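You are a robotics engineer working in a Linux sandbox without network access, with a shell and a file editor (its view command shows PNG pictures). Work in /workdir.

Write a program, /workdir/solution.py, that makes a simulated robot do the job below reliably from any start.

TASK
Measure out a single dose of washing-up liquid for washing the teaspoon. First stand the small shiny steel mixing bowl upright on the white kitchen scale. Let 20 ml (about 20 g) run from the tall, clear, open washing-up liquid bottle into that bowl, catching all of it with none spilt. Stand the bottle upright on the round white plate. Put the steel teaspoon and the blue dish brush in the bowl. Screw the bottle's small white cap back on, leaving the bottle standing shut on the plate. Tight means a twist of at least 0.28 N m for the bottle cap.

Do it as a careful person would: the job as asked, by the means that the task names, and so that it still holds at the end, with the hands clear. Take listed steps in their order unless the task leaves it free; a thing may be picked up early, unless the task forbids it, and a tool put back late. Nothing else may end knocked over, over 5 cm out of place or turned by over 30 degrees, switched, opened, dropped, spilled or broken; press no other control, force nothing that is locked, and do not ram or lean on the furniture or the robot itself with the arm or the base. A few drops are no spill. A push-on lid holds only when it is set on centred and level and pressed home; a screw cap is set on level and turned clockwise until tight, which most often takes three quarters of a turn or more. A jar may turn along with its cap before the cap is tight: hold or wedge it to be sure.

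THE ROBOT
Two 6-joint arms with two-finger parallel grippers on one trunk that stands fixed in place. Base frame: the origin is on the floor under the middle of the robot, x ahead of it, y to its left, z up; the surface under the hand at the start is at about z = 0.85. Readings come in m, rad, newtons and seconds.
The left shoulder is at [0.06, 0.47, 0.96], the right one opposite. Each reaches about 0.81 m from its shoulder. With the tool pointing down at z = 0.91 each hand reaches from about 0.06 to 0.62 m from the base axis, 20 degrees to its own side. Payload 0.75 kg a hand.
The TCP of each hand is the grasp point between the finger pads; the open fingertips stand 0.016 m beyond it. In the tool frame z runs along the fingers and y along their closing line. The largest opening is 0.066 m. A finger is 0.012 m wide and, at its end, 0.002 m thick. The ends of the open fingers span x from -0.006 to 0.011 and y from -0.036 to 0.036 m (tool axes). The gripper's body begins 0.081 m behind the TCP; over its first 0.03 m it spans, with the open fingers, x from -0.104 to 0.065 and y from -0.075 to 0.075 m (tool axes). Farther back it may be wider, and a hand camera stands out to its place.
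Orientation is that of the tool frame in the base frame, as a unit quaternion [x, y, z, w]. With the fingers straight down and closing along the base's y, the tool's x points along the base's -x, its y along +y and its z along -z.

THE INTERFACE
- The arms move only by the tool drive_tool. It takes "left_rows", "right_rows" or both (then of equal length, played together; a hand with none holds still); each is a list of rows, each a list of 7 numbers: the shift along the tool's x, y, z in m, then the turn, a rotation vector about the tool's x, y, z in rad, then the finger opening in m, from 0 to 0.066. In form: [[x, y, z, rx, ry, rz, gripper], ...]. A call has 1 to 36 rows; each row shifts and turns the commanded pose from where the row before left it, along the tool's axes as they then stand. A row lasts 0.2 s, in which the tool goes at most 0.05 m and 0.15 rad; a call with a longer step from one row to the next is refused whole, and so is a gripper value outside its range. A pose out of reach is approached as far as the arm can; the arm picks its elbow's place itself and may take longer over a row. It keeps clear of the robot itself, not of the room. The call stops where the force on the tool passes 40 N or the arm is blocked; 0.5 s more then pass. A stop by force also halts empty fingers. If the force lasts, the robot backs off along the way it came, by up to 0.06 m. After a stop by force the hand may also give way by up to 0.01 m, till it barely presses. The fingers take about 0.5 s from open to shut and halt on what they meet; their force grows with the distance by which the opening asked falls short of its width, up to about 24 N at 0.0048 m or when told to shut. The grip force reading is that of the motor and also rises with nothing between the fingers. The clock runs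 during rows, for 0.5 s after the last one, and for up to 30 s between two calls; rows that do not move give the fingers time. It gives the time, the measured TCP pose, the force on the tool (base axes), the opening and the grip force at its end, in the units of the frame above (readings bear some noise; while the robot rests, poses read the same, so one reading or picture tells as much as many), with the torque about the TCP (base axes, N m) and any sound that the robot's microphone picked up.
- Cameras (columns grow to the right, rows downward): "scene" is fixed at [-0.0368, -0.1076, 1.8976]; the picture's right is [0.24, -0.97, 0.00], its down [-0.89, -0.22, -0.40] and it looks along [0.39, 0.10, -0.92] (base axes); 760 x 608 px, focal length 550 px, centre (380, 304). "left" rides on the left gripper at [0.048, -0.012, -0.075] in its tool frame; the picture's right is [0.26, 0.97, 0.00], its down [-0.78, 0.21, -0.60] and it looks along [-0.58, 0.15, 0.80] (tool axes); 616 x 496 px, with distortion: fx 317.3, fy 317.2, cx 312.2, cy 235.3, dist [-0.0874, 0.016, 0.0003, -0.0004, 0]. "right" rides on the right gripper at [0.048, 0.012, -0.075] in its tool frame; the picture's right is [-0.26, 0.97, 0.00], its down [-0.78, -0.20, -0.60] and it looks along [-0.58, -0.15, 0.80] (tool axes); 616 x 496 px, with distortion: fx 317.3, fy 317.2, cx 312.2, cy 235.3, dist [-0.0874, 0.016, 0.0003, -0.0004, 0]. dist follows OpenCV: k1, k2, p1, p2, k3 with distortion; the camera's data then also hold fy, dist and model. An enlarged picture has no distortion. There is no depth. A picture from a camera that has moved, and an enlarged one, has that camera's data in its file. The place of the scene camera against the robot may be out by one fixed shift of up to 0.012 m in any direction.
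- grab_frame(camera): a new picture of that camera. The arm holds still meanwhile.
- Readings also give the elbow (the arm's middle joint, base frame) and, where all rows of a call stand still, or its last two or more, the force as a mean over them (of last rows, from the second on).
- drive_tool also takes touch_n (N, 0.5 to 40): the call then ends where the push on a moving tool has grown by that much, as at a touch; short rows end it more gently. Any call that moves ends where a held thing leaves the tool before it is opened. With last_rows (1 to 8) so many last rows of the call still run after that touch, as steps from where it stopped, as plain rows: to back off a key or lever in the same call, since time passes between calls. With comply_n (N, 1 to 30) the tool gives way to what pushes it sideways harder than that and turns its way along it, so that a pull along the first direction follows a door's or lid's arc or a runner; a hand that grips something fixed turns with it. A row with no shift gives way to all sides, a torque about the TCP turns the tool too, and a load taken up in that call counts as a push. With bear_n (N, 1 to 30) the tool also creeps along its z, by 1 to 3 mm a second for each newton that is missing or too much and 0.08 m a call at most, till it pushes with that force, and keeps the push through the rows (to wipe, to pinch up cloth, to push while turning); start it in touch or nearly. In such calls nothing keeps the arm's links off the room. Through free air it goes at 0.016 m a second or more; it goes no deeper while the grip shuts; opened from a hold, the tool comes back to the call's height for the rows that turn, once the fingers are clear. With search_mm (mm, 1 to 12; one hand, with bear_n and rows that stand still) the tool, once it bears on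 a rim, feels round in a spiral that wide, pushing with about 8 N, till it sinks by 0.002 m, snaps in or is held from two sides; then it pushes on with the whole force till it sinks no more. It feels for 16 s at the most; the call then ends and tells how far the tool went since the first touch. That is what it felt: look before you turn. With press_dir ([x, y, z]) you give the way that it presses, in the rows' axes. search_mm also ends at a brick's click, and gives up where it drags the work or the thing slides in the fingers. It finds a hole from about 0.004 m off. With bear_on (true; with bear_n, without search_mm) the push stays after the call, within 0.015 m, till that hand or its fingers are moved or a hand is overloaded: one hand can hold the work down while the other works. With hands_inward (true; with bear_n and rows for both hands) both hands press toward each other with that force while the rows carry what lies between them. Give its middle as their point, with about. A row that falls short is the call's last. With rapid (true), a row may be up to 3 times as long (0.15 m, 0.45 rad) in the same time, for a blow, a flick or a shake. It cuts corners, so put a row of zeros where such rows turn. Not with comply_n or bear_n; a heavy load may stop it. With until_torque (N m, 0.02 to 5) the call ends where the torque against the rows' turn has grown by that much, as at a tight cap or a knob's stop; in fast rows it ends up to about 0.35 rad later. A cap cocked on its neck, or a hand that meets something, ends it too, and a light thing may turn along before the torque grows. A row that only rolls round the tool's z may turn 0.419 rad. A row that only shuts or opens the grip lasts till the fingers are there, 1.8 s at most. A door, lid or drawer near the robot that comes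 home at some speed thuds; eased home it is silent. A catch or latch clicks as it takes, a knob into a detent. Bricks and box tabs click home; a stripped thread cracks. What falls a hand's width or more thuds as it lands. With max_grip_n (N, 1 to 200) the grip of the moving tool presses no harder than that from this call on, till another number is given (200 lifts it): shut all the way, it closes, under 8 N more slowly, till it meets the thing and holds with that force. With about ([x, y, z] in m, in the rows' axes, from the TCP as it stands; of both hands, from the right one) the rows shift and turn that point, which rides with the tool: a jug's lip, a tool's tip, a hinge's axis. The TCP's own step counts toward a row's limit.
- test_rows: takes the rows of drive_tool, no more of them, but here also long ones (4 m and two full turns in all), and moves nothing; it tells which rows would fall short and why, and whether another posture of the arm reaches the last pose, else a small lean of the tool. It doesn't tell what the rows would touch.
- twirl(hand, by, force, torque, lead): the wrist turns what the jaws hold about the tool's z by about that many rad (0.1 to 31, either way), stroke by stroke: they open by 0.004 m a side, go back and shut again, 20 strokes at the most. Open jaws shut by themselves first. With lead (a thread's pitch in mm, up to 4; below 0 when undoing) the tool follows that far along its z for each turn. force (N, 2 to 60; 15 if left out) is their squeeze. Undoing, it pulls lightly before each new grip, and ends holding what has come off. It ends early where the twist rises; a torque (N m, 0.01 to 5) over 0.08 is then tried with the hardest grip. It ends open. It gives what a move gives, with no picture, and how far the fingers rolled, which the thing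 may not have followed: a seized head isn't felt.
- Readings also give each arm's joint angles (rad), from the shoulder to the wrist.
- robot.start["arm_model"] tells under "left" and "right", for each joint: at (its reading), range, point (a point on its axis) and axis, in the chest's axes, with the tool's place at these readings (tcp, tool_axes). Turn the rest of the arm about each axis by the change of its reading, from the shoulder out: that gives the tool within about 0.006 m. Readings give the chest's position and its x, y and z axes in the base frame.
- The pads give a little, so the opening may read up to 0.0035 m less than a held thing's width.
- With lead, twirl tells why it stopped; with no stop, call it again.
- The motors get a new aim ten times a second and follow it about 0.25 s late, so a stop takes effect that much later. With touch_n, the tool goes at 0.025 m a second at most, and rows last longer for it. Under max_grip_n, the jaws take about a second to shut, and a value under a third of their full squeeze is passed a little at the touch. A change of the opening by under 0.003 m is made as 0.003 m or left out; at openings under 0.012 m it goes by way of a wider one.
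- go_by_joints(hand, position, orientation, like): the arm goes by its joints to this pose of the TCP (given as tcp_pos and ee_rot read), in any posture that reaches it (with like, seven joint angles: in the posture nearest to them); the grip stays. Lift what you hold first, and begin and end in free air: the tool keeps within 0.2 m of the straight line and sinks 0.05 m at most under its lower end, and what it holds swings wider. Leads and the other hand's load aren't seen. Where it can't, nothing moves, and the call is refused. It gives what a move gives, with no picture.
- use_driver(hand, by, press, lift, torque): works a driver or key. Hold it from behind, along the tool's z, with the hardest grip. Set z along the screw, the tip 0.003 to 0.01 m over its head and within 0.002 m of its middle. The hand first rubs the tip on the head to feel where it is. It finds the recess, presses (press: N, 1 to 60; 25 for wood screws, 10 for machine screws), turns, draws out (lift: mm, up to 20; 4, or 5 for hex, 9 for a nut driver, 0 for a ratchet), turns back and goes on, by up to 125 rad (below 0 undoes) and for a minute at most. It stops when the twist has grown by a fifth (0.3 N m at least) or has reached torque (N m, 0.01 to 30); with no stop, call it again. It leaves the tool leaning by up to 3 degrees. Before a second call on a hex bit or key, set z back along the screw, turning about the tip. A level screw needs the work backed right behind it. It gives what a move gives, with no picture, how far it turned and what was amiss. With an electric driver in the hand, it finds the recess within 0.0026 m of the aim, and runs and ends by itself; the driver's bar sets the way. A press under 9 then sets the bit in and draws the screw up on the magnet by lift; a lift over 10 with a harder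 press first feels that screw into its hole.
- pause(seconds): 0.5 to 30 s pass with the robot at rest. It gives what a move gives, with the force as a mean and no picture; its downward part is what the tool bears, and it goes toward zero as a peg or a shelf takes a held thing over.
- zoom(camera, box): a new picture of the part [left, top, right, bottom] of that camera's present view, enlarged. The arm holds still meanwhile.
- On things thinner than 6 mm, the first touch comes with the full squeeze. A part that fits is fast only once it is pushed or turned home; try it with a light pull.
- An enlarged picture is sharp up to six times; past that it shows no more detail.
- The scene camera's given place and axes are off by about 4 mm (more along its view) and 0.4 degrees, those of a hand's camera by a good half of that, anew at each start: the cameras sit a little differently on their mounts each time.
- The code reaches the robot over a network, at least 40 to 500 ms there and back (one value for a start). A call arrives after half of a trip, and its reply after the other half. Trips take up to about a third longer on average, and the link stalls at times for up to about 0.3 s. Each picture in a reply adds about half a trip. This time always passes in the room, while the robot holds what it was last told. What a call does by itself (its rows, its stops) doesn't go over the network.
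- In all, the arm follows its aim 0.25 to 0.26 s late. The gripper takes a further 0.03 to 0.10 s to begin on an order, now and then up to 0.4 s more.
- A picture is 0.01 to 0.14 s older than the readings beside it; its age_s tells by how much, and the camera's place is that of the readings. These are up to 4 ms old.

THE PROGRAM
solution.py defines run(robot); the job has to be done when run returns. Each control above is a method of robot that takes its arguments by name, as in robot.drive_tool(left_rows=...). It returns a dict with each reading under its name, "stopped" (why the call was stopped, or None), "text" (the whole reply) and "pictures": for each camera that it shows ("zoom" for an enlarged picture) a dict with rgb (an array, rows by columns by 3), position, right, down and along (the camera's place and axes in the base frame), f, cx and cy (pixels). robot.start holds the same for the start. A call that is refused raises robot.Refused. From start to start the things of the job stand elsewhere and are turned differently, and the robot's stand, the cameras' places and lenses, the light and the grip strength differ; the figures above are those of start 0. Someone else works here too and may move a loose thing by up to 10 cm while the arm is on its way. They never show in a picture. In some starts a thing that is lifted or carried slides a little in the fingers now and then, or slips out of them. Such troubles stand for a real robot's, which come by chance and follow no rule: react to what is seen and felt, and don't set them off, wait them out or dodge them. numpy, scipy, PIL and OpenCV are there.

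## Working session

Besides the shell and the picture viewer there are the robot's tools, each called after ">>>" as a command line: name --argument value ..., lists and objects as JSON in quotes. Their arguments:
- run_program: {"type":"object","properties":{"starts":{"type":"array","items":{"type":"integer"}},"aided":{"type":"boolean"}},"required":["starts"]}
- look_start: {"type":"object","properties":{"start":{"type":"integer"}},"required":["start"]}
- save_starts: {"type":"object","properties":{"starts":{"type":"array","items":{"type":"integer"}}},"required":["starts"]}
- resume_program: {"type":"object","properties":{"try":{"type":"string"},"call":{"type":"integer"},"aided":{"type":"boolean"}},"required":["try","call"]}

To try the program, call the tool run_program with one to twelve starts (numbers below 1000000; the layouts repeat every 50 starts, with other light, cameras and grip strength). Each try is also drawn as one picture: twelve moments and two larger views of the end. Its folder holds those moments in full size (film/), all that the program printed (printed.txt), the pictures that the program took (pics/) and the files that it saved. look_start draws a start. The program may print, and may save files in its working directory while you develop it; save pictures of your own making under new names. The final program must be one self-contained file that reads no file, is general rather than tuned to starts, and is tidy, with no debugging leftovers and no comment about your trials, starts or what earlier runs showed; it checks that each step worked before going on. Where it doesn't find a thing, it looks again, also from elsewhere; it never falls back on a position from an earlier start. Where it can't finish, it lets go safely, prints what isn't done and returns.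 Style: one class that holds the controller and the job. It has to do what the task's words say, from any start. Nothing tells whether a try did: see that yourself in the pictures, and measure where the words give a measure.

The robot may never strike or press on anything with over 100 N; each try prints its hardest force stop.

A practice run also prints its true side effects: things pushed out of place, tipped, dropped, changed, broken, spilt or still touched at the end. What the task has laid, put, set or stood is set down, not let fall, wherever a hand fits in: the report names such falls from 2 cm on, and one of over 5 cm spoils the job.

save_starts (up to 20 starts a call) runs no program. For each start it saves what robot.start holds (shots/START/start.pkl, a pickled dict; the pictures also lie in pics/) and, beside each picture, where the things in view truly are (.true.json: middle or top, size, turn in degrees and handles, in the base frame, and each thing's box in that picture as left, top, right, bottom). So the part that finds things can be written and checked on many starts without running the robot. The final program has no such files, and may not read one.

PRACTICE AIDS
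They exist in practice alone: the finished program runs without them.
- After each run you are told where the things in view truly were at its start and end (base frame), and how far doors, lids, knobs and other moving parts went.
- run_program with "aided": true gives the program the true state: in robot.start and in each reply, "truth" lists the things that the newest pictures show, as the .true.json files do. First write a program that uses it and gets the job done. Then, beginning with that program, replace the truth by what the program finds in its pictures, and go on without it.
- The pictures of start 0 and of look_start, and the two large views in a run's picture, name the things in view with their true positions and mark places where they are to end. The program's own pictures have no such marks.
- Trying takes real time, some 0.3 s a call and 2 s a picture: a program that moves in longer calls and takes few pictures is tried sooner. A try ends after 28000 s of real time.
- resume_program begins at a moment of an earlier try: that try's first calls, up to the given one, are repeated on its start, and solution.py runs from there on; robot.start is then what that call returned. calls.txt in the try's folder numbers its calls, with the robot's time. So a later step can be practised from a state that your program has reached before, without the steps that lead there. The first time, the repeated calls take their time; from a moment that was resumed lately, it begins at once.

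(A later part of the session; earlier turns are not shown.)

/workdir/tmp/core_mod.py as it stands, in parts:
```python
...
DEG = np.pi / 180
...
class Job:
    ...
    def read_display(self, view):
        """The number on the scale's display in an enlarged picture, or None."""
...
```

```bash
cd /workdir && cat dev/hooks.py dev/x7.py mk.sh py
```

```text
import pickle, time, os, json
np.set_printoptions(precision=4, suppress=True, linewidth=220)
class Dev(Job):
    def __init__(s, robot, state=None):
        s.lf=open('log.txt','w'); s.nv=0; s.truth={}; s.t0=time.time(); s.ncall=0
        if state:
            s.robot=robot; s.reading=dict(robot.start); s.restore('/workdir/runs/'+state+'.pkl')
            if not hasattr(s,'cameras'):
                st=pickle.load(open('/workdir/shots/5/start.pkl','rb')); s.reading=st; s.cameras={n:Job.view(s,n,p) for n,p in st['pictures'].items()}; s.reading=dict(robot.start)
        else: super().__init__(robot); s.note_truth(robot.start)
    @property
    def sc(s): return s.cameras['scene']
    def log(s,*a):
        print('[%d %.1f r%.0f]'%(s.ncall,s.reading['time_s'],time.time()-s.t0),*a,file=s.lf); s.lf.flush()
    def note_truth(s,o):
        t=o.get('truth') or []
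        if isinstance(t,dict): t=t.get('things',[])
        s.now={a['name']:a for a in t}; s.truth.update(s.now)
    def ask(s,control,**k):
        o=super().ask(control,**k); s.ncall+=1
        if control in('grab_frame','zoom'): s.note_truth(o)
        extra={a:b for a,b in k.items() if not a.endswith('rows') and a not in('position','orientation','like','box','camera')}
        if o.get('stopped') or (extra and control not in('go_by_joints','pause')): s.log('   call',control,extra,'stopped:',o.get('stopped'),'|',' ; '.join(l for l in o['text'].split('\n') if not l.startswith(('left_','right_','time_s','chest','truth')))[:400])
        return o
    def view(s,camera,picture):
        v=super().view(camera,picture); s.nv+=1; v['n']=s.nv; v['file']='v%03d_%s.pkl'%(s.ncall,camera)
        if picture is (s.robot.start.get('pictures') or {}).get(camera): return v
        pickle.dump(dict(view=v,errors=s.errors.copy(),truth=getattr(s,'now',None),all=dict(getattr(s,'truth',{})),found=dict(s.found),reading={k:a for k,a in s.reading.items() if k not in('pictures','arm_model','text','truth')}),open('v%03d_%s.pkl'%(s.ncall,camera),'wb'))
        return v
    def state(s,h,aim=None):
        p,R=s.pose(h); L=s.reading
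        e='' if aim is None else 'err %s %s'%(((p-aim[0])*1e3).round(1),(s.turn_vector(R@aim[1].T)/DEG).round(1))
        return '%s p %s %s q %s F %s T %s gap %.4f %.0f'%(h[0],p,e,s.joints(h).round(2),L[h+'_wrist_force'],L[h+'_ft_torque'],L[h+'_finger_gap'],L[h+'_grasp_force'])
    def drive(s,h,path,*a,**k):
        r=super().drive(h,path,*a,**k); s.log('  drive',len(path),s.state(h,s.forward(h,path[-1]))); return r
    def choose(s,h,options,*a,**k):
        t=time.time(); options=list(options)
        try: q,poses=super().choose(h,options,*a,**k)
        except RuntimeError: s.log('  choose NONE of',len(options),'%.1fs'%(time.time()-t)); raise
        s.log('  choose cost %.2f best %.2f'%(next(c for c,p in options if p is poses),min(c for c,p in options)),len(options),'q',q.round(2),'room %.3f'%s.clearance(h,s.trace(h,poses,q),a[0] if a else ()),'%.1fs'%(time.time()-t)); return q,poses
    def fingers(s,h,o,**k):
        super().fingers(h,o,**k); s.log('  fingers',o,s.state(h))
    def learn_from(s,v):
        t=time.time(); r=super().learn_from(v); e=s.errors; k=6+12*HANDS.index(v['camera'])
        s.log('learn',v['camera'],r,[(len(a[1]),round(float(np.abs(s.mark_misses(a,e)).mean()),2)) for a in s.sightings[-4:]] if r else '','scene',(e[:3]/DEG).round(2),(e[3:6]*1e3).round(1),'zeros',(e[k:k+6]/DEG).round(2),'mount',(e[k+6:k+9]/DEG).round(2),(e[k+9:k+12]*1e3).round(1),'%.1fs'%(time.time()-t)); return r
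    def T(s,name):
        return next(v for k,v in s.truth.items() if k==name)
    def tr(s,name,cam='scene'):
        s.grab(cam); t=s.now.get(name); s.log('TRUTH',{k:v for k,v in (t or {}).items() if k not in('size',)}); return t
    def save(s,name):
        d={k:v for k,v in s.__dict__.items() if k not in('robot','lf','reading','t0')}
        pickle.dump(d,open('state_%s.pkl'%name,'wb')); s.log('SAVED',name,'at call',s.ncall)
    def restore(s,path):
        s.__dict__.update(pickle.load(open(path,'rb')))
NAMES={'scale':'kitchen scale pan','plate':'side plate','bowl':'steel mixing bowl','bottle':'washing-up liquid bottle','cap':'bottle cap','spoon':'teaspoon','brush':'dish brush'}
def true_place(s,name):
    t=s.truth.get(NAMES[name])
    if t is None and name=='cap': return true_place(s,'scale')+[0,-0.3,0,0]
    c=t.get('centre') or t['top']
    return np.r_[c[:2],s.floor(name,c),0 if name in('scale','plate','bowl','cap') else t['yaw']*DEG]
def case(s,kind,name,view,near,got=None):
    with open('cases.pkl','ab') as f: pickle.dump(dict(kind=kind,name=name,file=view['file'],near=near,truth=s.truth.get(NAMES.get(name)),fresh=NAMES.get(name) in s.now,true=true_place(s,name) if name in NAMES else None,held=dict(s.held),got=got),f)
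class Truth(Dev):
    def search(s,name,view):
        case(s,'search',name,view,None); return true_place(s,name)
    def locate(s,name,view,near):
        case(s,'locate',name,view,near); p=true_place(s,name)
        if s.apart(p,near)>0.015: s.log('MOVED',name,near,p); return None
        return p
    def find_mouth(s,mouth):
        v=s.grab('right'); z=s.enlarge(v,mouth,0.03); case(s,'mouth','bottle',v,mouth); case(s,'mouthzoom','bottle',z,mouth)
        s.grab('scene'); return np.r_[true_place(s,'bottle')[:2],mouth[2]]
    def find_held_cap(s):
        v=s.grab('right'); case(s,'heldcap','cap',v,None); p,R=s.pose('right'); o=R.T@(np.array(s.truth['bottle cap']['centre'])-0.022*UP-p); s.log('held cap',o,s.held['right'][1]); return np.r_[o[:2],s.held['right'][1][2]]
def tell(s,*names):
    s.grab('scene'); s.log('TRUTH',[(n,[s.now.get(NAMES[n],{}).get(k) for k in('centre','yaw','tilt')]) for n in names])
Dev.dosed=lambda s,tilt,gained,poured: s.log('DOSE next %.2f gained %s poured %s'%(tilt/DEG,gained,poured),'q6 %.4f'%s.joints('right')[5])
def twisted(s,tw):
    s.log('TWIST %.3f left %.3f'%(tw[-1],s.reading['left_ft_torque'][2]))
    if tw[-1]>0.06: s.grab('right'); a=s.now.get('bottle cap',{}); b=s.now.get(NAMES['bottle'],{}); s.log('   cap',[a.get(k) for k in('centre','yaw','tilt')],'bottle',[b.get(k) for k in('centre','yaw','tilt')])
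Dev.twisted=twisted
def steps(s):
    return [('survey',s.survey),('bowl',s.stand_bowl),('near',s.bring_plate_near),('stage',s.lay_cap_ready),('dose',s.dose),('stand',s.stand_bottle),('spoon',lambda:s.put_in_bowl('spoon',-0.012,0,0,0.03,0.001,0.014)),('brush',lambda:s.put_in_bowl('brush',-0.01,0.007,-20*DEG,0.045,0.008,0.028)),('shut',s.shut_bottle),('back',s.return_plate)]
def play(s,first=None,skip=(),last=None):
    import traceback
    L=steps(s); names=[n for n,_ in L]
    for n,f in L[names.index(first) if first else 0:]:
        if n in skip: continue
        s.log('==== STEP',n)
        try: f()
        except Exception as e:
            s.log('FAILED',n,traceback.format_exc()); print('failed in',n,repr(e)[:120]); return
        s.save(n)
        if n==last: break
    print('done')
def run(robot):
    play(Truth(robot))
#!/bin/bash
cd /workdir; cat src/[a-y]_*.py > tmp/core.py
if [ -n "$1" ]; then cat tmp/core.py dev/hooks.py dev/$1.py > solution.py; else cat tmp/core.py src/z_run.py > solution.py; fi
python3 -m py_compile solution.py && wc -l solution.py
#!/bin/bash
cd /workdir; export OMP_NUM_THREADS=1 OPENBLAS_NUM_THREADS=1; PYTHONPATH=$PYTHONPATH:/workdir exec python3 "$@"
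```

```bash
cd /workdir && cat dev/mock.py; cat tmp/srch.py; cat dev/off.py dev/cases.py dev/vis.py
```

```text
"""kinematic mock: checks that the planning works on the saved layouts"""
from dev.off import *
import traceback
NAMES={'scale':'kitchen scale pan','plate':'side plate','bowl':'steel mixing bowl','bottle':'washing-up liquid bottle','cap':'bottle cap','spoon':'teaspoon','brush':'dish brush'}
WIDTH={'bowl':0.0104,'bottle':0.04,'cap':0.032,'spoon':0.005,'brush':0.016}
class Mock(Job):
    def __init__(s,i,shake=0):
        super().__init__(NoRobot(load(i))); s.W={}; s.rep=[]; s.nrows=0; s.w=173; s.target=None; s.touchy=()
        T={t['name']:t for t in truth(i)}
        for n,m in NAMES.items():
            if m in T: t=T[m]; s.W[n]=np.r_[(t.get('centre') or t['top'])[:2],COUNTER,0 if n in('scale','plate','bowl','cap') else t['yaw']*DEG]
        s.W['cap']=s.W['scale']+[0,-0.3,0,0]
        if shake:
            g=np.random.default_rng(i+100*shake); n=['bowl','bottle','cap','spoon','brush','plate'][g.integers(6)]
            for _ in range(200):
                p=s.W[n]+np.r_[g.uniform(.04,.1)*s.heading(g.uniform(0,6.3)),0]; b=np.array(BALLS[n]); c=s.spot(p,b[:,:3])
                ok=p[0]>s.W['scale'][0]+FRONT_EDGE+(.05 if n in('bowl','plate') else .02) and (c[:,0]+b[:,3]).max()<s.W['scale'][0]+.09
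                for m in s.W:
                    if m!=n: o=np.array(BALLS[m]); d=s.spot(s.W[m],o[:,:3]); ok&=(np.linalg.norm(c[:,None,:2]-d[:,:2],axis=2)-b[:,3:]-o[:,3]).min()>0.01 and s.apart(p,s.W[m])>.05
                if ok: s.W[n]=p; s.rep.append('moved:'+n); break
    def ask(s,c,**k): return {'stopped':None}
    def roll(s,h,a,*b,**k): s.drive(h,[s.joints(h)+[0,0,0,0,0,a]])
    def drive(s,h,path,free=True,caution=1):
        q=path[-1]; s.nrows+=len(path)+4; s.reading[h+'_joint angles']=np.insert(q,2,0); s.reading[h+'_tcp_pos']=s.forward(h,q)[0]
        s.reading['right_ft_torque']=[0,0,0.08+np.clip(s.joints('right')[5]-1.4,0,.37)]
    def settle(s,*a,**k): pass
    def fingers(s,h,o,**k):
        s.grip[h]=o; s.reading[h+'_finger_gap']=o
        if o==0: s.reading[h+'_finger_gap']=0.012 if s.target=='bottle' and s.pose(h)[0][2]>1.1 else WIDTH[s.target]
    def lower(s,h,p,R,*a): s.move(h,(p,R))
    def reach_for(s,h,n,*a): s.target=n; return super().reach_for(h,n,*a)
    def grab(s,c): return None
    def enlarge(s,*a): return None
    def draw_map(s): pass
    def calibrate(s,h): pass
    def note(s,n,p): s.W[n]=p; return super().note(n,p)
    def search(s,n,v): return s.W[n]
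    def locate(s,n,v,near): return s.W[n]
    def weigh(s,v): return s.w
    def dosed(s,*a): s.w+=5
    def twisted(s,*a): pass
    def find_mouth(s,m): return m
    def find_held_cap(s): return s.held['right'][1]
    def turn_bottle(s,y): s.rep.append('TURN'); super().turn_bottle(y)
    def slide_plate(s,t): s.rep.append('SLIDE%.0f'%(100*s.apart(t,s.found['plate']))); super().slide_plate(t)
    def drag_plate(s,t): s.rep.append('DRAG%.0f'%(100*s.apart(t,s.found['plate']))); super().drag_plate(t)
    def travel(s,h,g,*a):
        t=time.time(); n=s.nrows; super().travel(h,g,*a)
        if time.time()-t>1.5 or s.nrows-n>90: s.rep.append('(route %s %.0fs %d rows)'%(traceback.extract_stack()[-2].name,time.time()-t,s.nrows-n))
    def choose(s,h,options,touch=(),*a,**k):
        options=list(options); t=time.time(); q,poses=super().choose(h,options,touch,*a,**k); path=s.trace(h,poses,q); room=s.clearance(h,path,touch)
        c=next(c for c,p in options if p is poses)-min(c for c,p in options); who=traceback.extract_stack()[-2].name; who=s.target if who=='reach_for' else who
        if who=='put_in_bowl' and s.held: s.rep.append('%s+%.0fmm z%.0f r%.0f'%(s.held[h][0],c/60*1e3,1e3*(s.body(h,path[-1])[:len(s.load[h]),2].mean()-.868),room*1e3))
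        elif room<0.0055 or c>0.9 or time.time()-t>4: s.rep.append('%s(c%.1f r%.0f %.0fs)'%(who,c,room*1e3,time.time()-t))
        return q,poses
def steps(s):
    return [('survey',s.survey),('bowl',s.stand_bowl),('near',s.bring_plate_near),('stage',s.lay_cap_ready),('dose',s.dose),('stand',s.stand_bottle),('spoon',lambda:s.put_in_bowl('spoon',-0.012,0,0,0.03,0.001,0.014)),('brush',lambda:s.put_in_bowl('brush',-0.01,0.007,-20*DEG,0.045,0.008,0.028)),('shut',s.shut_bottle),('back',s.return_plate)]
def one(a):
    i,shake=a; s=Mock(i,shake); t=time.time()
    for n,f in steps(s):
        try: f()
        except Exception as e:
            s.rep.append('FAIL in %s: %s @%s'%(n,e,'>'.join(f.name for f in traceback.extract_tb(e.__traceback__)[1:] if f.name not in('choose','<lambda>')))); break
    return '%2d %3.0fs rows %4d '%(i,time.time()-t,s.nrows)+' '.join(s.rep)
if __name__=='__main__':
    from multiprocessing import Pool
    shake=int(os.environ.get('SHAKE',0)); L=list(map(int,sys.argv[1:])) or range(40)
    with Pool(2) as p:
        for r in p.imap(one,[(i,shake) for i in L]): print(r,flush=True)
from dev.vis import *
N={'scale':'kitchen scale pan','plate':'side plate','bowl':'steel mixing bowl','bottle':'washing-up liquid bottle','cap':'bottle cap','spoon':'teaspoon','brush':'dish brush'}
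G={'scale':0.003,'plate':0.004,'bowl':0.003,'bottle':0.002,'cap':0.0017,'spoon':0.002,'brush':0.004}
def search(s,name,view):
    ev=s.edge_view(view,np.array([0.48,0,COUNTER]),G[name]); out=[]
    for x in np.arange(0.28,0.7,0.13):
        for y in np.arange(-0.56,0.5,0.13):
            out.append(s.match(name,ev,np.array([x,y,COUNTER,0]),0.065,0.1 if name=='scale' else np.pi,1.5*G[name]))
    return sorted(out,key=lambda a:-a[0])
if __name__=='__main__':
  for name in sys.argv[1:]:
    R=[];t0=time.time()
    for i in list(range(0,40,2))+list(range(51,90,2)):
        s=job(i); T={a['name']:a for a in truth(i)}; a=T.get(N[name])
        p=np.array(T[N['scale']]['top'])+[0,-0.3,0] if name=='cap' else np.array(a.get('centre') or a['top'])
        r=search(s,name,s.cameras['scene']); d=np.array([s.apart(q,p) for f,q in r]); 
        k=np.argmax(d<0.025) if (d<0.025).any() else -1; w=np.argmax(d>0.04)
        R.append((i,k,r[k][0] if k>=0 else 0,r[w][0]))
    R=np.array(R); print(name,'%.1fs'%((time.time()-t0)/len(R)),'true',np.percentile(R[:,2],[0,10,50]).round(2),'false',np.percentile(R[:,3],[50,90,100]).round(2),'not first',[(int(a[0]),int(a[1]),round(a[2],2),round(a[3],2)) for a in R.tolist() if a[1]!=0],flush=True)
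"""offline helpers: a Job without a robot"""
import sys,glob,pickle,numpy as np,cv2,os,time
sys.path.insert(0,'/workdir')
from tools_mont import load,truth,mont
src=''.join(open(f).read() for f in sorted(glob.glob('/workdir/src/[a-y]_*.py')))
open('/workdir/tmp/core_mod.py','w').write(src); sys.path.insert(0,'/workdir/tmp')
from core_mod import *
np.set_printoptions(precision=4, suppress=True, linewidth=220)
class NoRobot:
    class Refused(Exception): pass
    def __init__(s,start): s.start=start
def job(i=0): return Job(NoRobot(load(i)))
def P(f): return pickle.load(open(f,'rb'))
def show(im,name='m'): cv2.imwrite('/workdir/tmp/%s.png'%name,np.ascontiguousarray(im[...,::-1] if im.ndim==3 else im))
from dev.off import *
def cases(pat='runs/01[7-9]*'):
    out=[]
    for d in sorted(glob.glob('/workdir/'+pat)):
        if not os.path.exists(d+'/cases.pkl'): continue
        f=open(d+'/cases.pkl','rb')
        while 1:
            try: c=pickle.load(f); c['dir']=d; c['run']=os.path.basename(d); c['cam']=c['file'][5:-4]; out.append(c)
            except EOFError: break
    return out
_J={}
def setup(c):
    """a job in the state of a case, and the case's view"""
    D=P(c['dir']+'/'+c['file']); 
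    if 'j' not in _J: _J['j']=job(0)
    s=_J['j']; s.errors=D['errors']; s.found=D['found']; s.reading=dict(s.reading,**D['reading']); s.held=c.get('held',{}); s.D=D
    return s,D['view']
def sheet(ims,cols,size,labels=None,name='m'):
    ims=[cv2.resize(i,size,interpolation=cv2.INTER_AREA) for i in ims]
    for k,i in enumerate(ims):
        if labels: cv2.putText(i,str(labels[k]),(3,12),0,0.42,(255,255,0),1)
    while len(ims)%cols: ims.append(0*ims[0])
    show(np.vstack([np.hstack(ims[k:k+cols]) for k in range(0,len(ims),cols)]),name)
from dev.cases import *
def overlay(s,name,view,place,crop=None,col=(255,0,0)):
    v=s.corrected(view); T=s.about_z(place[3]); p,_=s.edges(name,(v['position']-place[:3])@T); px=s.project(v,place[:3]+p@T.T)
    im=view['rgb'].copy(); H,W=im.shape[:2]; k=np.unique(np.rint(px/7)@[1,1e4],return_index=True)[1]; px=px[k]
    if crop:
        ok=s.inside(v,px); lo=(px[ok].min(0)); hi=px[ok].max(0); c=(lo+hi)/2; h=(hi-lo).max()/2*1.15+4; z=crop/(2*h)
        M=np.array([[z,0,crop/2-z*c[0]],[0,z,crop/2-z*c[1]]]); im=cv2.warpAffine(im,M,(crop,crop),flags=cv2.INTER_CUBIC); px=px*z+M[:,2]
    for u in px:
        if np.abs(u).max()<5000: cv2.circle(im,tuple(np.rint(u*8).astype(int)),8,col,-1,cv2.LINE_AA,3)
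    return im
def refit(s,name,view,near,reach=0.015,swing=0.3,grains=(0.0015,0.0006),expected=None):
    for g in grains:
        ev=s.edge_view(view,name,near[:3]+FRAMES[name][0]*UP,g)
        f,near=s.match(name,ev,near,reach,swing,g*0.8,expected); reach=g*1.5; swing=1.5*g/max(FRAMES[name][2],1e-3)
    return f,near
```

```bash
cd /workdir; ls; ls tries 2>/dev/null | tail -30
```

```text
__pycache__
dev
mk.sh
mo.py
pics
py
runs
shots
solution.py
src
start0
tmp
tools_mont.py
```

```bash
cd /workdir && for d in runs/01[78]_*; do echo "== $d $(grep -c . $d/log.txt) $(cat $d/printed.txt | head -2 | cut -c1-150)"; grep -A1 "stopped: the" $d/log.txt | cut -c1-260 | head -6; done 2>&1 | head -90; ls tmp | tr '\n' ' '
```

```text
== runs/017_start0 109 failed in dose RuntimeError("the bottle isn't held")
== runs/017_start13 206 failed in spoon RuntimeError("the spoon isn't held")
== runs/017_start4 264 done
== runs/017_start8 216 failed in shut RuntimeError("the cap doesn't go over the neck")
== runs/018_start1 49 failed in bowl RuntimeError('the left arm was stopped: stopped in row 3 (left hand): the force on the tool passed its limit at 40 N (th
== runs/018_start10 292 done
== runs/018_start18 253 failed in shut RuntimeError("the cap doesn't go over the neck")
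== runs/018_start19 46 failed in bowl RuntimeError("the bowl isn't held")
== runs/018_start25 190 failed in spoon RuntimeError('the left arm was stopped: stopped in row 11 (left hand): the force on the tool passed its limit at 40 N (t
== runs/018_start28 191 failed in spoon RuntimeError('the left arm was stopped: stopped in row 4 (left hand): the held thing left the tool; the commanded pose i
== runs/018_start50 261 done
== runs/018_start58 223 failed in shut RuntimeError("the cap doesn't go over the neck")
== runs/018_start63 59 failed in bowl RuntimeError('the left arm was stopped: stopped in row 3 (left hand): the force on the tool passed its limit at 40 N (th
== runs/018_start9 265 done
1.txt a.py a1.py a2.py a3.py a4.py bottle.png cap.png cap.txt core.py core_mod.py dbg.py m.png m0.png m1.png m2.png off.pkl opt.py opt2.py srch.py t1.py t2.py t3.py t4.py t5.py t6.py 
```

```bash
cd /workdir && for k in 018_start1 018_start63 018_start25 018_start19 017_start13 017_start0; do echo "== $k"; grep -B7 FAILED runs/$k/log.txt | cut -c1-420 ; done 2>&1 | head -70
```

```text
== 018_start1
[66 82.5 r161]   drive 1 l p [0.4689 0.3161 0.9404] err [1.2 1.2 0.6] [ 0.2 -0.3 -0.1] q [ 0.36  0.19  1.75 -0.01  0.99 -1.57] F [3.1, -1.3, 7.3] T [0.21, 0.33, -0.03] gap 0.0500 0
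[67 83.7 r163]   fingers 0 l p [0.4681 0.3171 0.9386]  q [ 0.36  0.19  1.76 -0.01  0.99 -1.56] F [2.9, 1.0, 6.8] T [0.06, 0.38, 0.01] gap 0.0104 33
[68 85.5 r166]   drive 6 l p [0.4677 0.3169 0.998 ] err [-1.2  0.8 -2.4] [ 0.5  0.6 -0. ] q [ 0.36  0.14  1.62 -0.01  1.18 -1.57] F [0.3, -0.3, -11.1] T [-0.02, -0.17, 0.02] gap 0.0104 33
[68 85.5 r166]   choose cost 0.05 best 0.00 36 q [ 0.36  0.14  1.62 -0.01  1.18 -1.57] room 0.026 0.0s
[69 88.8 r173]   drive 14 l p [0.5406 0.1315 0.9988] err [1.2 3.  0.4] [ 1.  -0.2 -0. ] q [ 0.62  0.78  0.58 -0.02  1.57 -1.58] F [-28.2, 20.7, -12.2] T [0.0, -0.14, 0.04] gap 0.0104 33
[70 89.9 r175]    call drive_tool {} stopped: stopped in row 3 (left hand): the force on the tool passed its limit at 40 N (the readings are from after the stop); the commanded pose is now the measured one | left joints allow a turn about the tool's z of: [1.396, -4.538] ; stops so far: 1, the hardest at 40 N ; stopped in row 3 (left hand): the force on the tool passed its limit at 40 N (the readings are from after t
[70 89.9 r175]   drive 3 l p [0.5392 0.1294 0.9818] err [-0.2  1.  11.4] [1.2 0.5 0.1] q [ 0.62  0.77  0.65 -0.02  1.52 -1.58] F [-28.2, 20.8, -11.0] T [-0.18, -0.02, 0.04] gap 0.0104 33
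[70 89.9 r175] FAILED bowl Traceback (most recent call last):
== 018_start63
[81 109.9 r233]   drive 1 l p [0.4686 0.3142 0.9408] err [ 0.4 -1.   0.6] [-0.2 -0.1 -0.2] q [ 0.36  0.19  1.75  0.    0.99 -1.58] F [1.5, -1.4, 3.8] T [-0.07, -0.01, 0.03] gap 0.0500 0
[82 111.1 r235]   fingers 0 l p [0.4679 0.3159 0.9395]  q [ 0.36  0.19  1.75 -0.    0.99 -1.57] F [2.1, -1.1, 5.3] T [0.15, 0.28, 0.02] gap 0.0106 24
[83 112.8 r238]   drive 6 l p [0.4648 0.3136 0.9945] err [-3.8 -0.6 -6.3] [ 0.2  1.2 -0.4] q [ 0.36  0.14  1.62  0.01  1.18 -1.58] F [0.6, -1.2, -11.1] T [0.03, -0.13, 0.04] gap 0.0106 24
[83 112.8 r238]   choose cost 0.05 best 0.00 36 q [ 0.36  0.14  1.62  0.01  1.18 -1.58] room 0.026 0.0s
[84 116.2 r244]   drive 14 l p [0.5376 0.1284 0.9968] err [-0.9  1.8 -2. ] [ 0.8  0.4 -0.2] q [ 0.62  0.78  0.58 -0.    1.58 -1.58] F [-26.7, 19.4, -11.2] T [0.02, -0.1, -0.02] gap 0.0106 24
[85 117.9 r248]    call drive_tool {} stopped: stopped in row 3 (left hand): the force on the tool passed its limit at 40 N (the readings are from after the stop); the commanded pose is now the measured one | left joints allow a turn about the tool's z of: [1.396, -4.538] ; stops so far: 1, the hardest at 40 N ; stopped in row 3 (left hand): the force on the tool passed its limit at 40 N (the readings are from after 
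[85 117.9 r248]   drive 3 l p [0.5381 0.1261 0.963 ] err [-0.5 -0.6 -7.8] [0.9 1.3 0.1] q [ 0.62  0.78  0.7   0.    1.47 -1.57] F [-21.6, 14.8, -8.3] T [-0.05, -0.1, -0.01] gap 0.0106 24
[85 117.9 r248] FAILED bowl Traceback (most recent call last):
== 018_start25
[275 456.9 r1055]   drive 1 l p [ 0.3349 -0.124   0.8689] err [-0.9  0.   3.4] [-0.  -0.5  0. ] q [ 1.23  0.92  0.84 -0.37  0.97  0.76] F [4.5, -17.7, 13.7] T [0.46, 0.45, 0.12] gap 0.0289 0
[276 458.5 r1057]   fingers 0 l p [ 0.3324 -0.1264  0.8689]  q [ 1.23  0.92  0.84 -0.37  0.96  0.77] F [0.9, -6.8, 8.8] T [0.38, 0.24, 0.25] gap 0.0057 23
[277 460.6 r1059]   drive 6 l p [ 0.3356 -0.1205  0.9225] err [ 0.7  3.5 -6.4] [ 1.3 -0.9 -0.2] q [ 1.23  0.88  0.73 -0.36  1.13  0.7 ] F [-0.2, 4.1, -9.9] T [-0.36, -0.21, -0.14] gap 0.0057 23
[277 460.6 r1060]   choose cost 3.16 best 2.89 3719 q [ 0.77  0.74  0.62 -0.08  1.32  2.29] room 0.014 0.3s
[278 465.7 r1066]   drive 18 l p [0.5172 0.0452 1.0202] err [-5.2  2.2 -3.5] [ 1.6 -0.  -0.2] q [ 0.78  0.73  0.66 -0.1   1.31  2.29] F [26.8, -28.0, 7.9] T [0.24, 0.12, 0.05] gap 0.0057 23
[281 471.3 r1075]    call drive_tool {} stopped: stopped in row 11 (left hand): the force on the tool passed its limit at 40 N (the readings are from after the stop); the commanded pose is now the measured one | left joints allow a turn about the tool's z of: [5.236, -0.698] ; stops so far: 1, the hardest at 40 N ; stopped in row 11 (left hand): the force on the tool passed its limit at 40 N (the readings are from af
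[281 471.3 r1075]   drive 11 l p [0.5453 0.0217 0.9424] err [ 0.3 -1.6 -1.3] [-0.1 -0.2 -0.1] q [ 0.77  0.9   0.61 -0.08  1.17  2.3 ] F [1.9, -1.8, -0.2] T [-0.01, -0.03, -0.04] gap 0.0057 23
[281 471.3 r1075] FAILED spoon Traceback (most recent call last):
== 018_start19
[70 108.0 r230]   choose cost 0.00 best 0.00 18 q [ 0.4  -0.06  1.86 -0.    1.13 -1.57] room 0.019 0.0s
[71 120.9 r236]   drive 22 l p [0.4076 0.326  1.0001] err [0.3 2.6 1.4] [ 0.4 -0.3  0.8] q [ 0.4  -0.06  1.86 -0.01  1.13 -1.56] F [1.3, -0.5, 6.2] T [0.12, 0.35, 0.08] gap 0.0502 0
[74 124.7 r242]   drive 6 l p [0.4192 0.3179 0.9416] err [ 0.4 -0.6  1.6] [ 0.1 -0.1 -0.2] q [ 0.4   0.05  1.94 -0.    0.95 -1.57] F [1.7, -0.7, 6.2] T [0.16, 0.38, -0.04] gap 0.0502 0
[75 126.1 r244]   fingers 0 l p [0.419  0.318  0.9395]  q [ 0.4   0.05  1.94  0.    0.94 -1.58] F [-3.1, -0.3, 2.2] T [0.03, -0.14, -0.01] gap 0.0109 33
[76 128.1 r248]   drive 6 l p [0.419  0.3187 0.9993] err [-0.2  0.8 -2.3] [0.2 0.  0.2] q [ 0.4  -0.01  1.8  -0.01  1.14 -1.56] F [1.0, 0.6, -10.6] T [-0.15, -0.13, -0.06] gap 0.0109 33
[76 128.1 r248]   choose cost 0.00 best 0.00 36 q [ 0.4  -0.01  1.8  -0.01  1.14 -1.56] room 0.026 0.0s
[77 132.1 r256]   drive 15 l p [0.4766 0.1085 0.9976] err [-0.6  0.7 -2. ] [0.4 0.3 0.2] q [ 0.74  0.58  0.94 -0.08  1.43 -1.23] F [-16.1, 17.5, -9.5] T [-0.26, -0.02, -0.08] gap 0.0026 34
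[77 132.1 r256] FAILED bowl Traceback (most recent call last):
== 017_start13
[301 419.8 r1043]   drive 5 l p [ 0.3999 -0.0075  0.8751] err [ 0.4  0.2 -1.4] [0.5 0.1 0.1] q [ 0.96  0.88  0.8  -0.02  1.37  1.73] F [4.3, -4.8, 5.5] T [0.22, 0.2, -0.05] gap 0.0261 0
[302 420.7 r1045]   drive 1 l p [ 0.3969 -0.0085  0.8732] err [-2.6 -0.9 -1.3] [ 0.2 -0.1  0.1] q [ 0.96  0.87  0.82 -0.02  1.35  1.74] F [20.5, -28.6, 0.7] T [0.19, 0.24, -0.05] gap 0.0261 0
[303 421.6 r1046]   drive 1 l p [ 0.3959 -0.0117  0.8785] err [-4.  -3.6  4.1] [-0.2 -0.3  0.1] q [ 0.97  0.87  0.81 -0.02  1.35  1.74] F [-0.7, 2.4, -8.2] T [-0.3, -0.07, 0.0] gap 0.0261 0
[304 422.4 r1048]   drive 1 l p [ 0.396  -0.0099  0.8739] err [-3.4 -2.  -0.2] [ 0.1 -0.2  0.2] q [ 0.97  0.87  0.83 -0.02  1.34  1.74] F [19.2, -28.8, -0.4] T [0.23, 0.24, 0.06] gap 0.0261 0
[305 423.3 r1049]   drive 1 l p [ 0.3992 -0.0063  0.8738] err [-0.6  1.5 -0.2] [0.5 0.  0.1] q [ 0.96  0.87  0.83 -0.02  1.35  1.73] F [1.5, -2.6, -6.9] T [-0.25, -0.18, 0.0] gap 0.0261 0
[306 424.2 r1050]   drive 1 l p [ 0.4027 -0.0081  0.8751] err [ 3.2 -0.4  2.6] [-0.4 -0.6  0.2] q [ 0.96  0.87  0.83 -0.02  1.33  1.73] F [-2.2, 1.9, -0.9] T [0.03, 0.03, 0.06] gap 0.0261 0
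[307 425.5 r1053]   fingers 0 l p [ 0.403  -0.0076  0.8777]  q [ 0.95  0.86  0.82 -0.02  1.34  1.73] F [-10.5, 14.0, -3.0] T [-0.2, -0.15, 0.05] gap 0.0000 20
[307 425.5 r1053] FAILED spoon Traceback (most recent call last):
== 017_start0
[119 181.5 r242]   drive 7 r p [ 0.5033 -0.0442  1.1296] err [-0.7 -1.2 -4.4] [-0.9  0.1  0.3] q [ 0.5   0.45  1.36 -1.42 -0.96  1.29] F [-16.8, -10.2, -2.3] T [0.1, -0.04, 0.41] gap 0.0660 0
[120 182.3 r242]   drive 1 r p [ 0.5043 -0.0433  1.131 ] err [-0.2 -0.8 -2.3] [-0.8  0.1  0.2] q [ 0.5   0.45  1.35 -1.42 -0.96  1.29] F [-16.4, -10.6, -4.0] T [0.25, 0.01, 0.4] gap 0.0660 0
[121 183.2 r243]   drive 1 r p [ 0.5033 -0.0419  1.1329] err [-1.4  1.  -0.8] [-0.2 -0.3  0. ] q [ 0.5   0.45  1.35 -1.41 -0.96  1.28] F [-5.4, -3.6, -0.6] T [-0.07, -0.05, 0.13] gap 0.0660 0
[122 184.2 r244]   drive 1 r p [ 0.5021 -0.0416  1.1333] err [-2.9  1.4 -1.2] [-0.2 -0.3  0.5] q [ 0.5   0.45  1.35 -1.41 -0.97  1.28] F [-13.2, -5.3, -0.9] T [-0.27, -0.05, -0.43] gap 0.0660 0
[123 185.1 r245]   drive 1 r p [ 0.503  -0.0418  1.1345] err [-2.   1.4  0. ] [0.2 0.1 0.2] q [ 0.5   0.45  1.35 -1.4  -0.96  1.29] F [-12.4, -7.5, -2.2] T [0.17, -0.02, 0.39] gap 0.0660 0
[124 186.0 r246]   drive 1 r p [ 0.5038 -0.0417  1.1339] err [-1.1  1.4 -0.3] [ 0.1  0.5 -0. ] q [ 0.5   0.46  1.35 -1.4  -0.96  1.29] F [-10.7, -6.4, -2.1] T [0.19, 0.03, 0.3] gap 0.0660 0
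[125 187.5 r252]   fingers 0 r p [ 0.5047 -0.0418  1.1353]  q [ 0.5   0.46  1.35 -1.4  -0.96  1.29] F [-7.3, -3.2, 0.2] T [0.04, 0.0, -0.19] gap 0.0116 24
[125 187.5 r252] FAILED dose Traceback (most recent call last):
```

```bash
cd /workdir && for d in runs/01[78]_*; do echo "$(basename $d): $(grep DOSE $d/log.txt | awk '{printf "%s>%s ", $8, $6}')"; done; grep -h -A3 "TWIST 0.[1-9]" runs/018_start9/log.txt | cut -c1-200 | head -24
```

```text
017_start0: 
017_start13: 0>79.01 0>80.03 0>81.04 0>82.05 0>83.06 0>84.08 0>85.09 0>86.10 0>87.11 0>88.13 0>89.14 0>90.15 0>91.16 0>92.18 3>92.53 4>92.77 8>92.28 4>91.85 1>91.86 
017_start4: 0>79.01 0>80.03 0>81.04 0>82.05 0>83.06 0>84.08 0>85.09 0>86.10 0>87.11 0>88.13 0>89.14 0>90.15 0>91.16 0>92.18 0>93.19 0>94.20 0>95.21 3>95.57 5>95.71 5>95.63 4>95.31 2>95.14 2>94.97 
017_start8: 0>79.01 0>80.03 0>81.04 0>82.05 0>83.06 0>84.08 0>85.09 0>86.10 0>87.11 0>88.13 0>89.14 0>90.15 0>91.16 0>92.18 0>93.19 0>94.20 0>95.21 0>96.23 1>96.90 5>97.04 6>96.94 2>97.14 8>96.36 
018_start1: 
018_start10: 0>81.50 0>83.01 0>84.51 0>86.02 0>87.52 0>89.03 0>90.53 0>92.04 0>93.54 0>95.05 0>96.55 0>98.06 1>98.95 5>98.74 6>98.33 2>98.65 2>98.66 3>98.08 2>97.77 
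018_start18: 0>81.50 0>83.01 0>84.51 0>86.02 0>87.52 0>89.03 0>90.53 0>92.04 0>93.54 0>95.05 0>96.55 0>98.06 8>97.26 8>95.93 1>96.12 0>96.92 1>96.96 2>96.66 
018_start19: 
018_start25: 0>81.50 0>83.01 0>84.51 0>86.02 0>87.52 0>89.03 0>90.53 0>92.04 0>93.54 0>95.05 0>96.55 0>98.06 2>98.61 8>97.81 6>96.86 1>97.05 1>97.09 0>97.74 2>97.44 
018_start28: 0>81.50 0>83.01 0>84.51 0>86.02 0>87.52 0>89.03 0>90.53 0>92.04 0>93.54 0>95.05 0>96.55 0>98.06 0>99.56 0>101.07 4>101.08 8>100.29 4>99.78 2>99.47 0>100.12 0>100.77 2>100.47 
018_start50: 0>81.50 0>83.01 0>84.51 0>86.02 0>87.52 0>89.03 0>90.53 0>92.04 0>93.54 0>95.05 1>95.94 5>95.74 5>95.53 4>95.17 2>95.02 1>95.06 1>95.10 1>95.14 
018_start58: 0>81.50 0>83.01 0>84.51 0>86.02 0>87.52 0>89.03 0>90.53 0>92.04 0>93.54 0>95.05 0>96.55 0>98.06 0>99.56 5>99.35 7>98.75 5>97.83 0>98.63 1>98.67 1>98.71 1>98.75 
018_start63: 
018_start9: 0>81.50 0>83.01 0>84.51 0>86.02 0>87.52 0>89.03 0>90.53 0>92.04 0>93.54 0>95.05 0>96.55 0>98.06 1>98.95 5>98.74 7>98.04 3>97.78 1>97.97 1>98.01 0>98.66 2>98.35 
```

```bash
cd /workdir && cat > tmp/a5.py <<'E'
from dev.off import *
s=job(0)
for run in ('017_start8','018_start18','018_start25'):
    out=[]
    for f in sorted(glob.glob('runs/%s/v*_left.pkl'%run)):
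        D=P(f); v=D['view']
        if v.get('dist') is not None or 'scale' not in D['found']: continue
        s.errors=D['errors']; s.found=D['found']; w=s.read_display(v)
        q6=D['reading']['right_joint angles'][6]
        out.append('%.1f:%s(%.1f)'%(D['reading']['time_s'],w,q6/DEG))
    print(run,' '.join(out[-22:]))
E
./py tmp/a5.py; grep -B1 DOSE runs/017_start8/log.txt | tail -12 | cut -c1-200
```

```text
017_start8 222.1:173(-135.3) 223.4:173(-135.2) 226.1:173(-136.4) 227.5:173(-136.3) 230.2:173(-137.9) 231.5:173(-137.9) 234.2:173(-139.0) 235.5:173(-138.9) 238.3:174(-139.9) 239.6:174(-139.8) 242.1:180(-140.5) 243.4:179(-140.4) 244.8:179(-140.4) 247.3:185(-140.5) 248.6:185(-140.5) 251.1:191(-140.2) 252.4:187(-140.2) 253.7:187(-140.2) 256.3:195(-140.4) 257.6:195(-140.4) 264.5:192(-49.3) 265.8:192(-49.2)
018_start18 276.9:173(57.5) 279.4:173(56.4) 281.0:173(56.4) 283.6:173(54.4) 285.1:173(54.4) 287.7:182(53.2) 289.2:181(53.2) 290.8:181(53.2) 293.4:192(53.0) 294.9:189(53.1) 296.5:189(53.1) 298.8:190(55.0) 300.4:190(55.1) 302.9:190(54.5) 304.5:190(54.6) 307.1:191(54.0) 308.6:191(54.1) 311.2:194(53.9) 312.7:193(54.0) 314.3:193(54.0) 321.5:193(142.0) 323.1:193(142.2)
018_start25 335.3:173(-120.3) 337.4:173(-120.3) 340.6:173(-122.8) 342.8:173(-122.8) 346.0:175(-124.5) 348.3:175(-124.5) 351.6:186(-125.2) 353.8:183(-125.2) 356.0:183(-125.2) 359.2:190(-123.7) 361.4:189(-123.7) 363.7:189(-123.7) 366.8:190(-124.0) 369.2:190(-124.0) 372.3:191(-123.2) 374.4:191(-123.2) 377.5:191(-123.3) 379.7:191(-123.2) 382.9:193(-124.2) 385.2:193(-124.1) 393.6:193(-34.2) 395.8:193(-34.2)
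[194 234.2 r428]   drive 10 r p [ 0.5755 -0.0439  1.0653] err [-0.9  0.4  0.6] [-0.5 -0.2  0. ] q [ 0.83  0.56  1.42  0.9  -0.63 -2.4 ] F [0.4, 0.4, -2.6] T [-0.04, 0.08, 0.14] gap 0.0405 32
[197 235.5 r440] DOSE next 96.23 gained 0 poured 0 q6 -2.3946
[198 238.3 r476]   drive 10 r p [ 0.5754 -0.0437  1.0655] err [-0.9  0.5  0.7] [-0.4 -0.1  0.1] q [ 0.83  0.56  1.42  0.9  -0.63 -2.41] F [0.9, 0.8, -3.1] T [-0.03, 0.09, 0.1] gap 0.0405 32
[201 239.6 r492] DOSE next 96.90 gained 1 poured 1 q6 -2.4106
[202 242.1 r525]   drive 9 r p [ 0.5753 -0.044   1.0657] err [-1.  -0.2  0.7] [-0.3 -0.2 -0.1] q [ 0.83  0.56  1.42  0.9  -0.63 -2.42] F [1.6, 1.9, -2.2] T [0.02, 0.24, 0.06] gap 0.0405 32
[207 244.8 r558] DOSE next 97.04 gained 5 poured 6 q6 -2.4206
[208 247.3 r587]   drive 9 r p [ 0.5754 -0.0437  1.0664] err [-0.9  0.6 -0.2] [-0.3 -0.1  0.1] q [ 0.83  0.56  1.42  0.9  -0.63 -2.42] F [1.8, 0.3, -1.6] T [-0.12, 0.17, 0.26] gap 0.0405 31
[211 248.6 r607] DOSE next 96.94 gained 6 poured 12 q6 -2.4226
[212 251.1 r640]   drive 9 r p [ 0.5752 -0.0436  1.0663] err [-1.   0.4 -0.5] [-0.1  0.   0.1] q [ 0.83  0.56  1.42  0.9  -0.63 -2.42] F [3.9, 6.6, -2.2] T [0.12, -0.03, -0.15] gap 0.0405 32
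[217 253.7 r659] DOSE next 97.14 gained 2 poured 14 q6 -2.4176
[218 256.3 r688]   drive 9 r p [ 0.5752 -0.0439  1.0663] err [-0.7 -0.2  0. ] [ 0.1  0.1 -0. ] q [ 0.83  0.56  1.42  0.9  -0.63 -2.42] F [2.3, 2.8, -0.6] T [-0.05, 0.34, 0.22] gap 0.0405 32
[221 257.6 r709] DOSE next 96.36 gained 8 poured 22 q6 -2.4206
```

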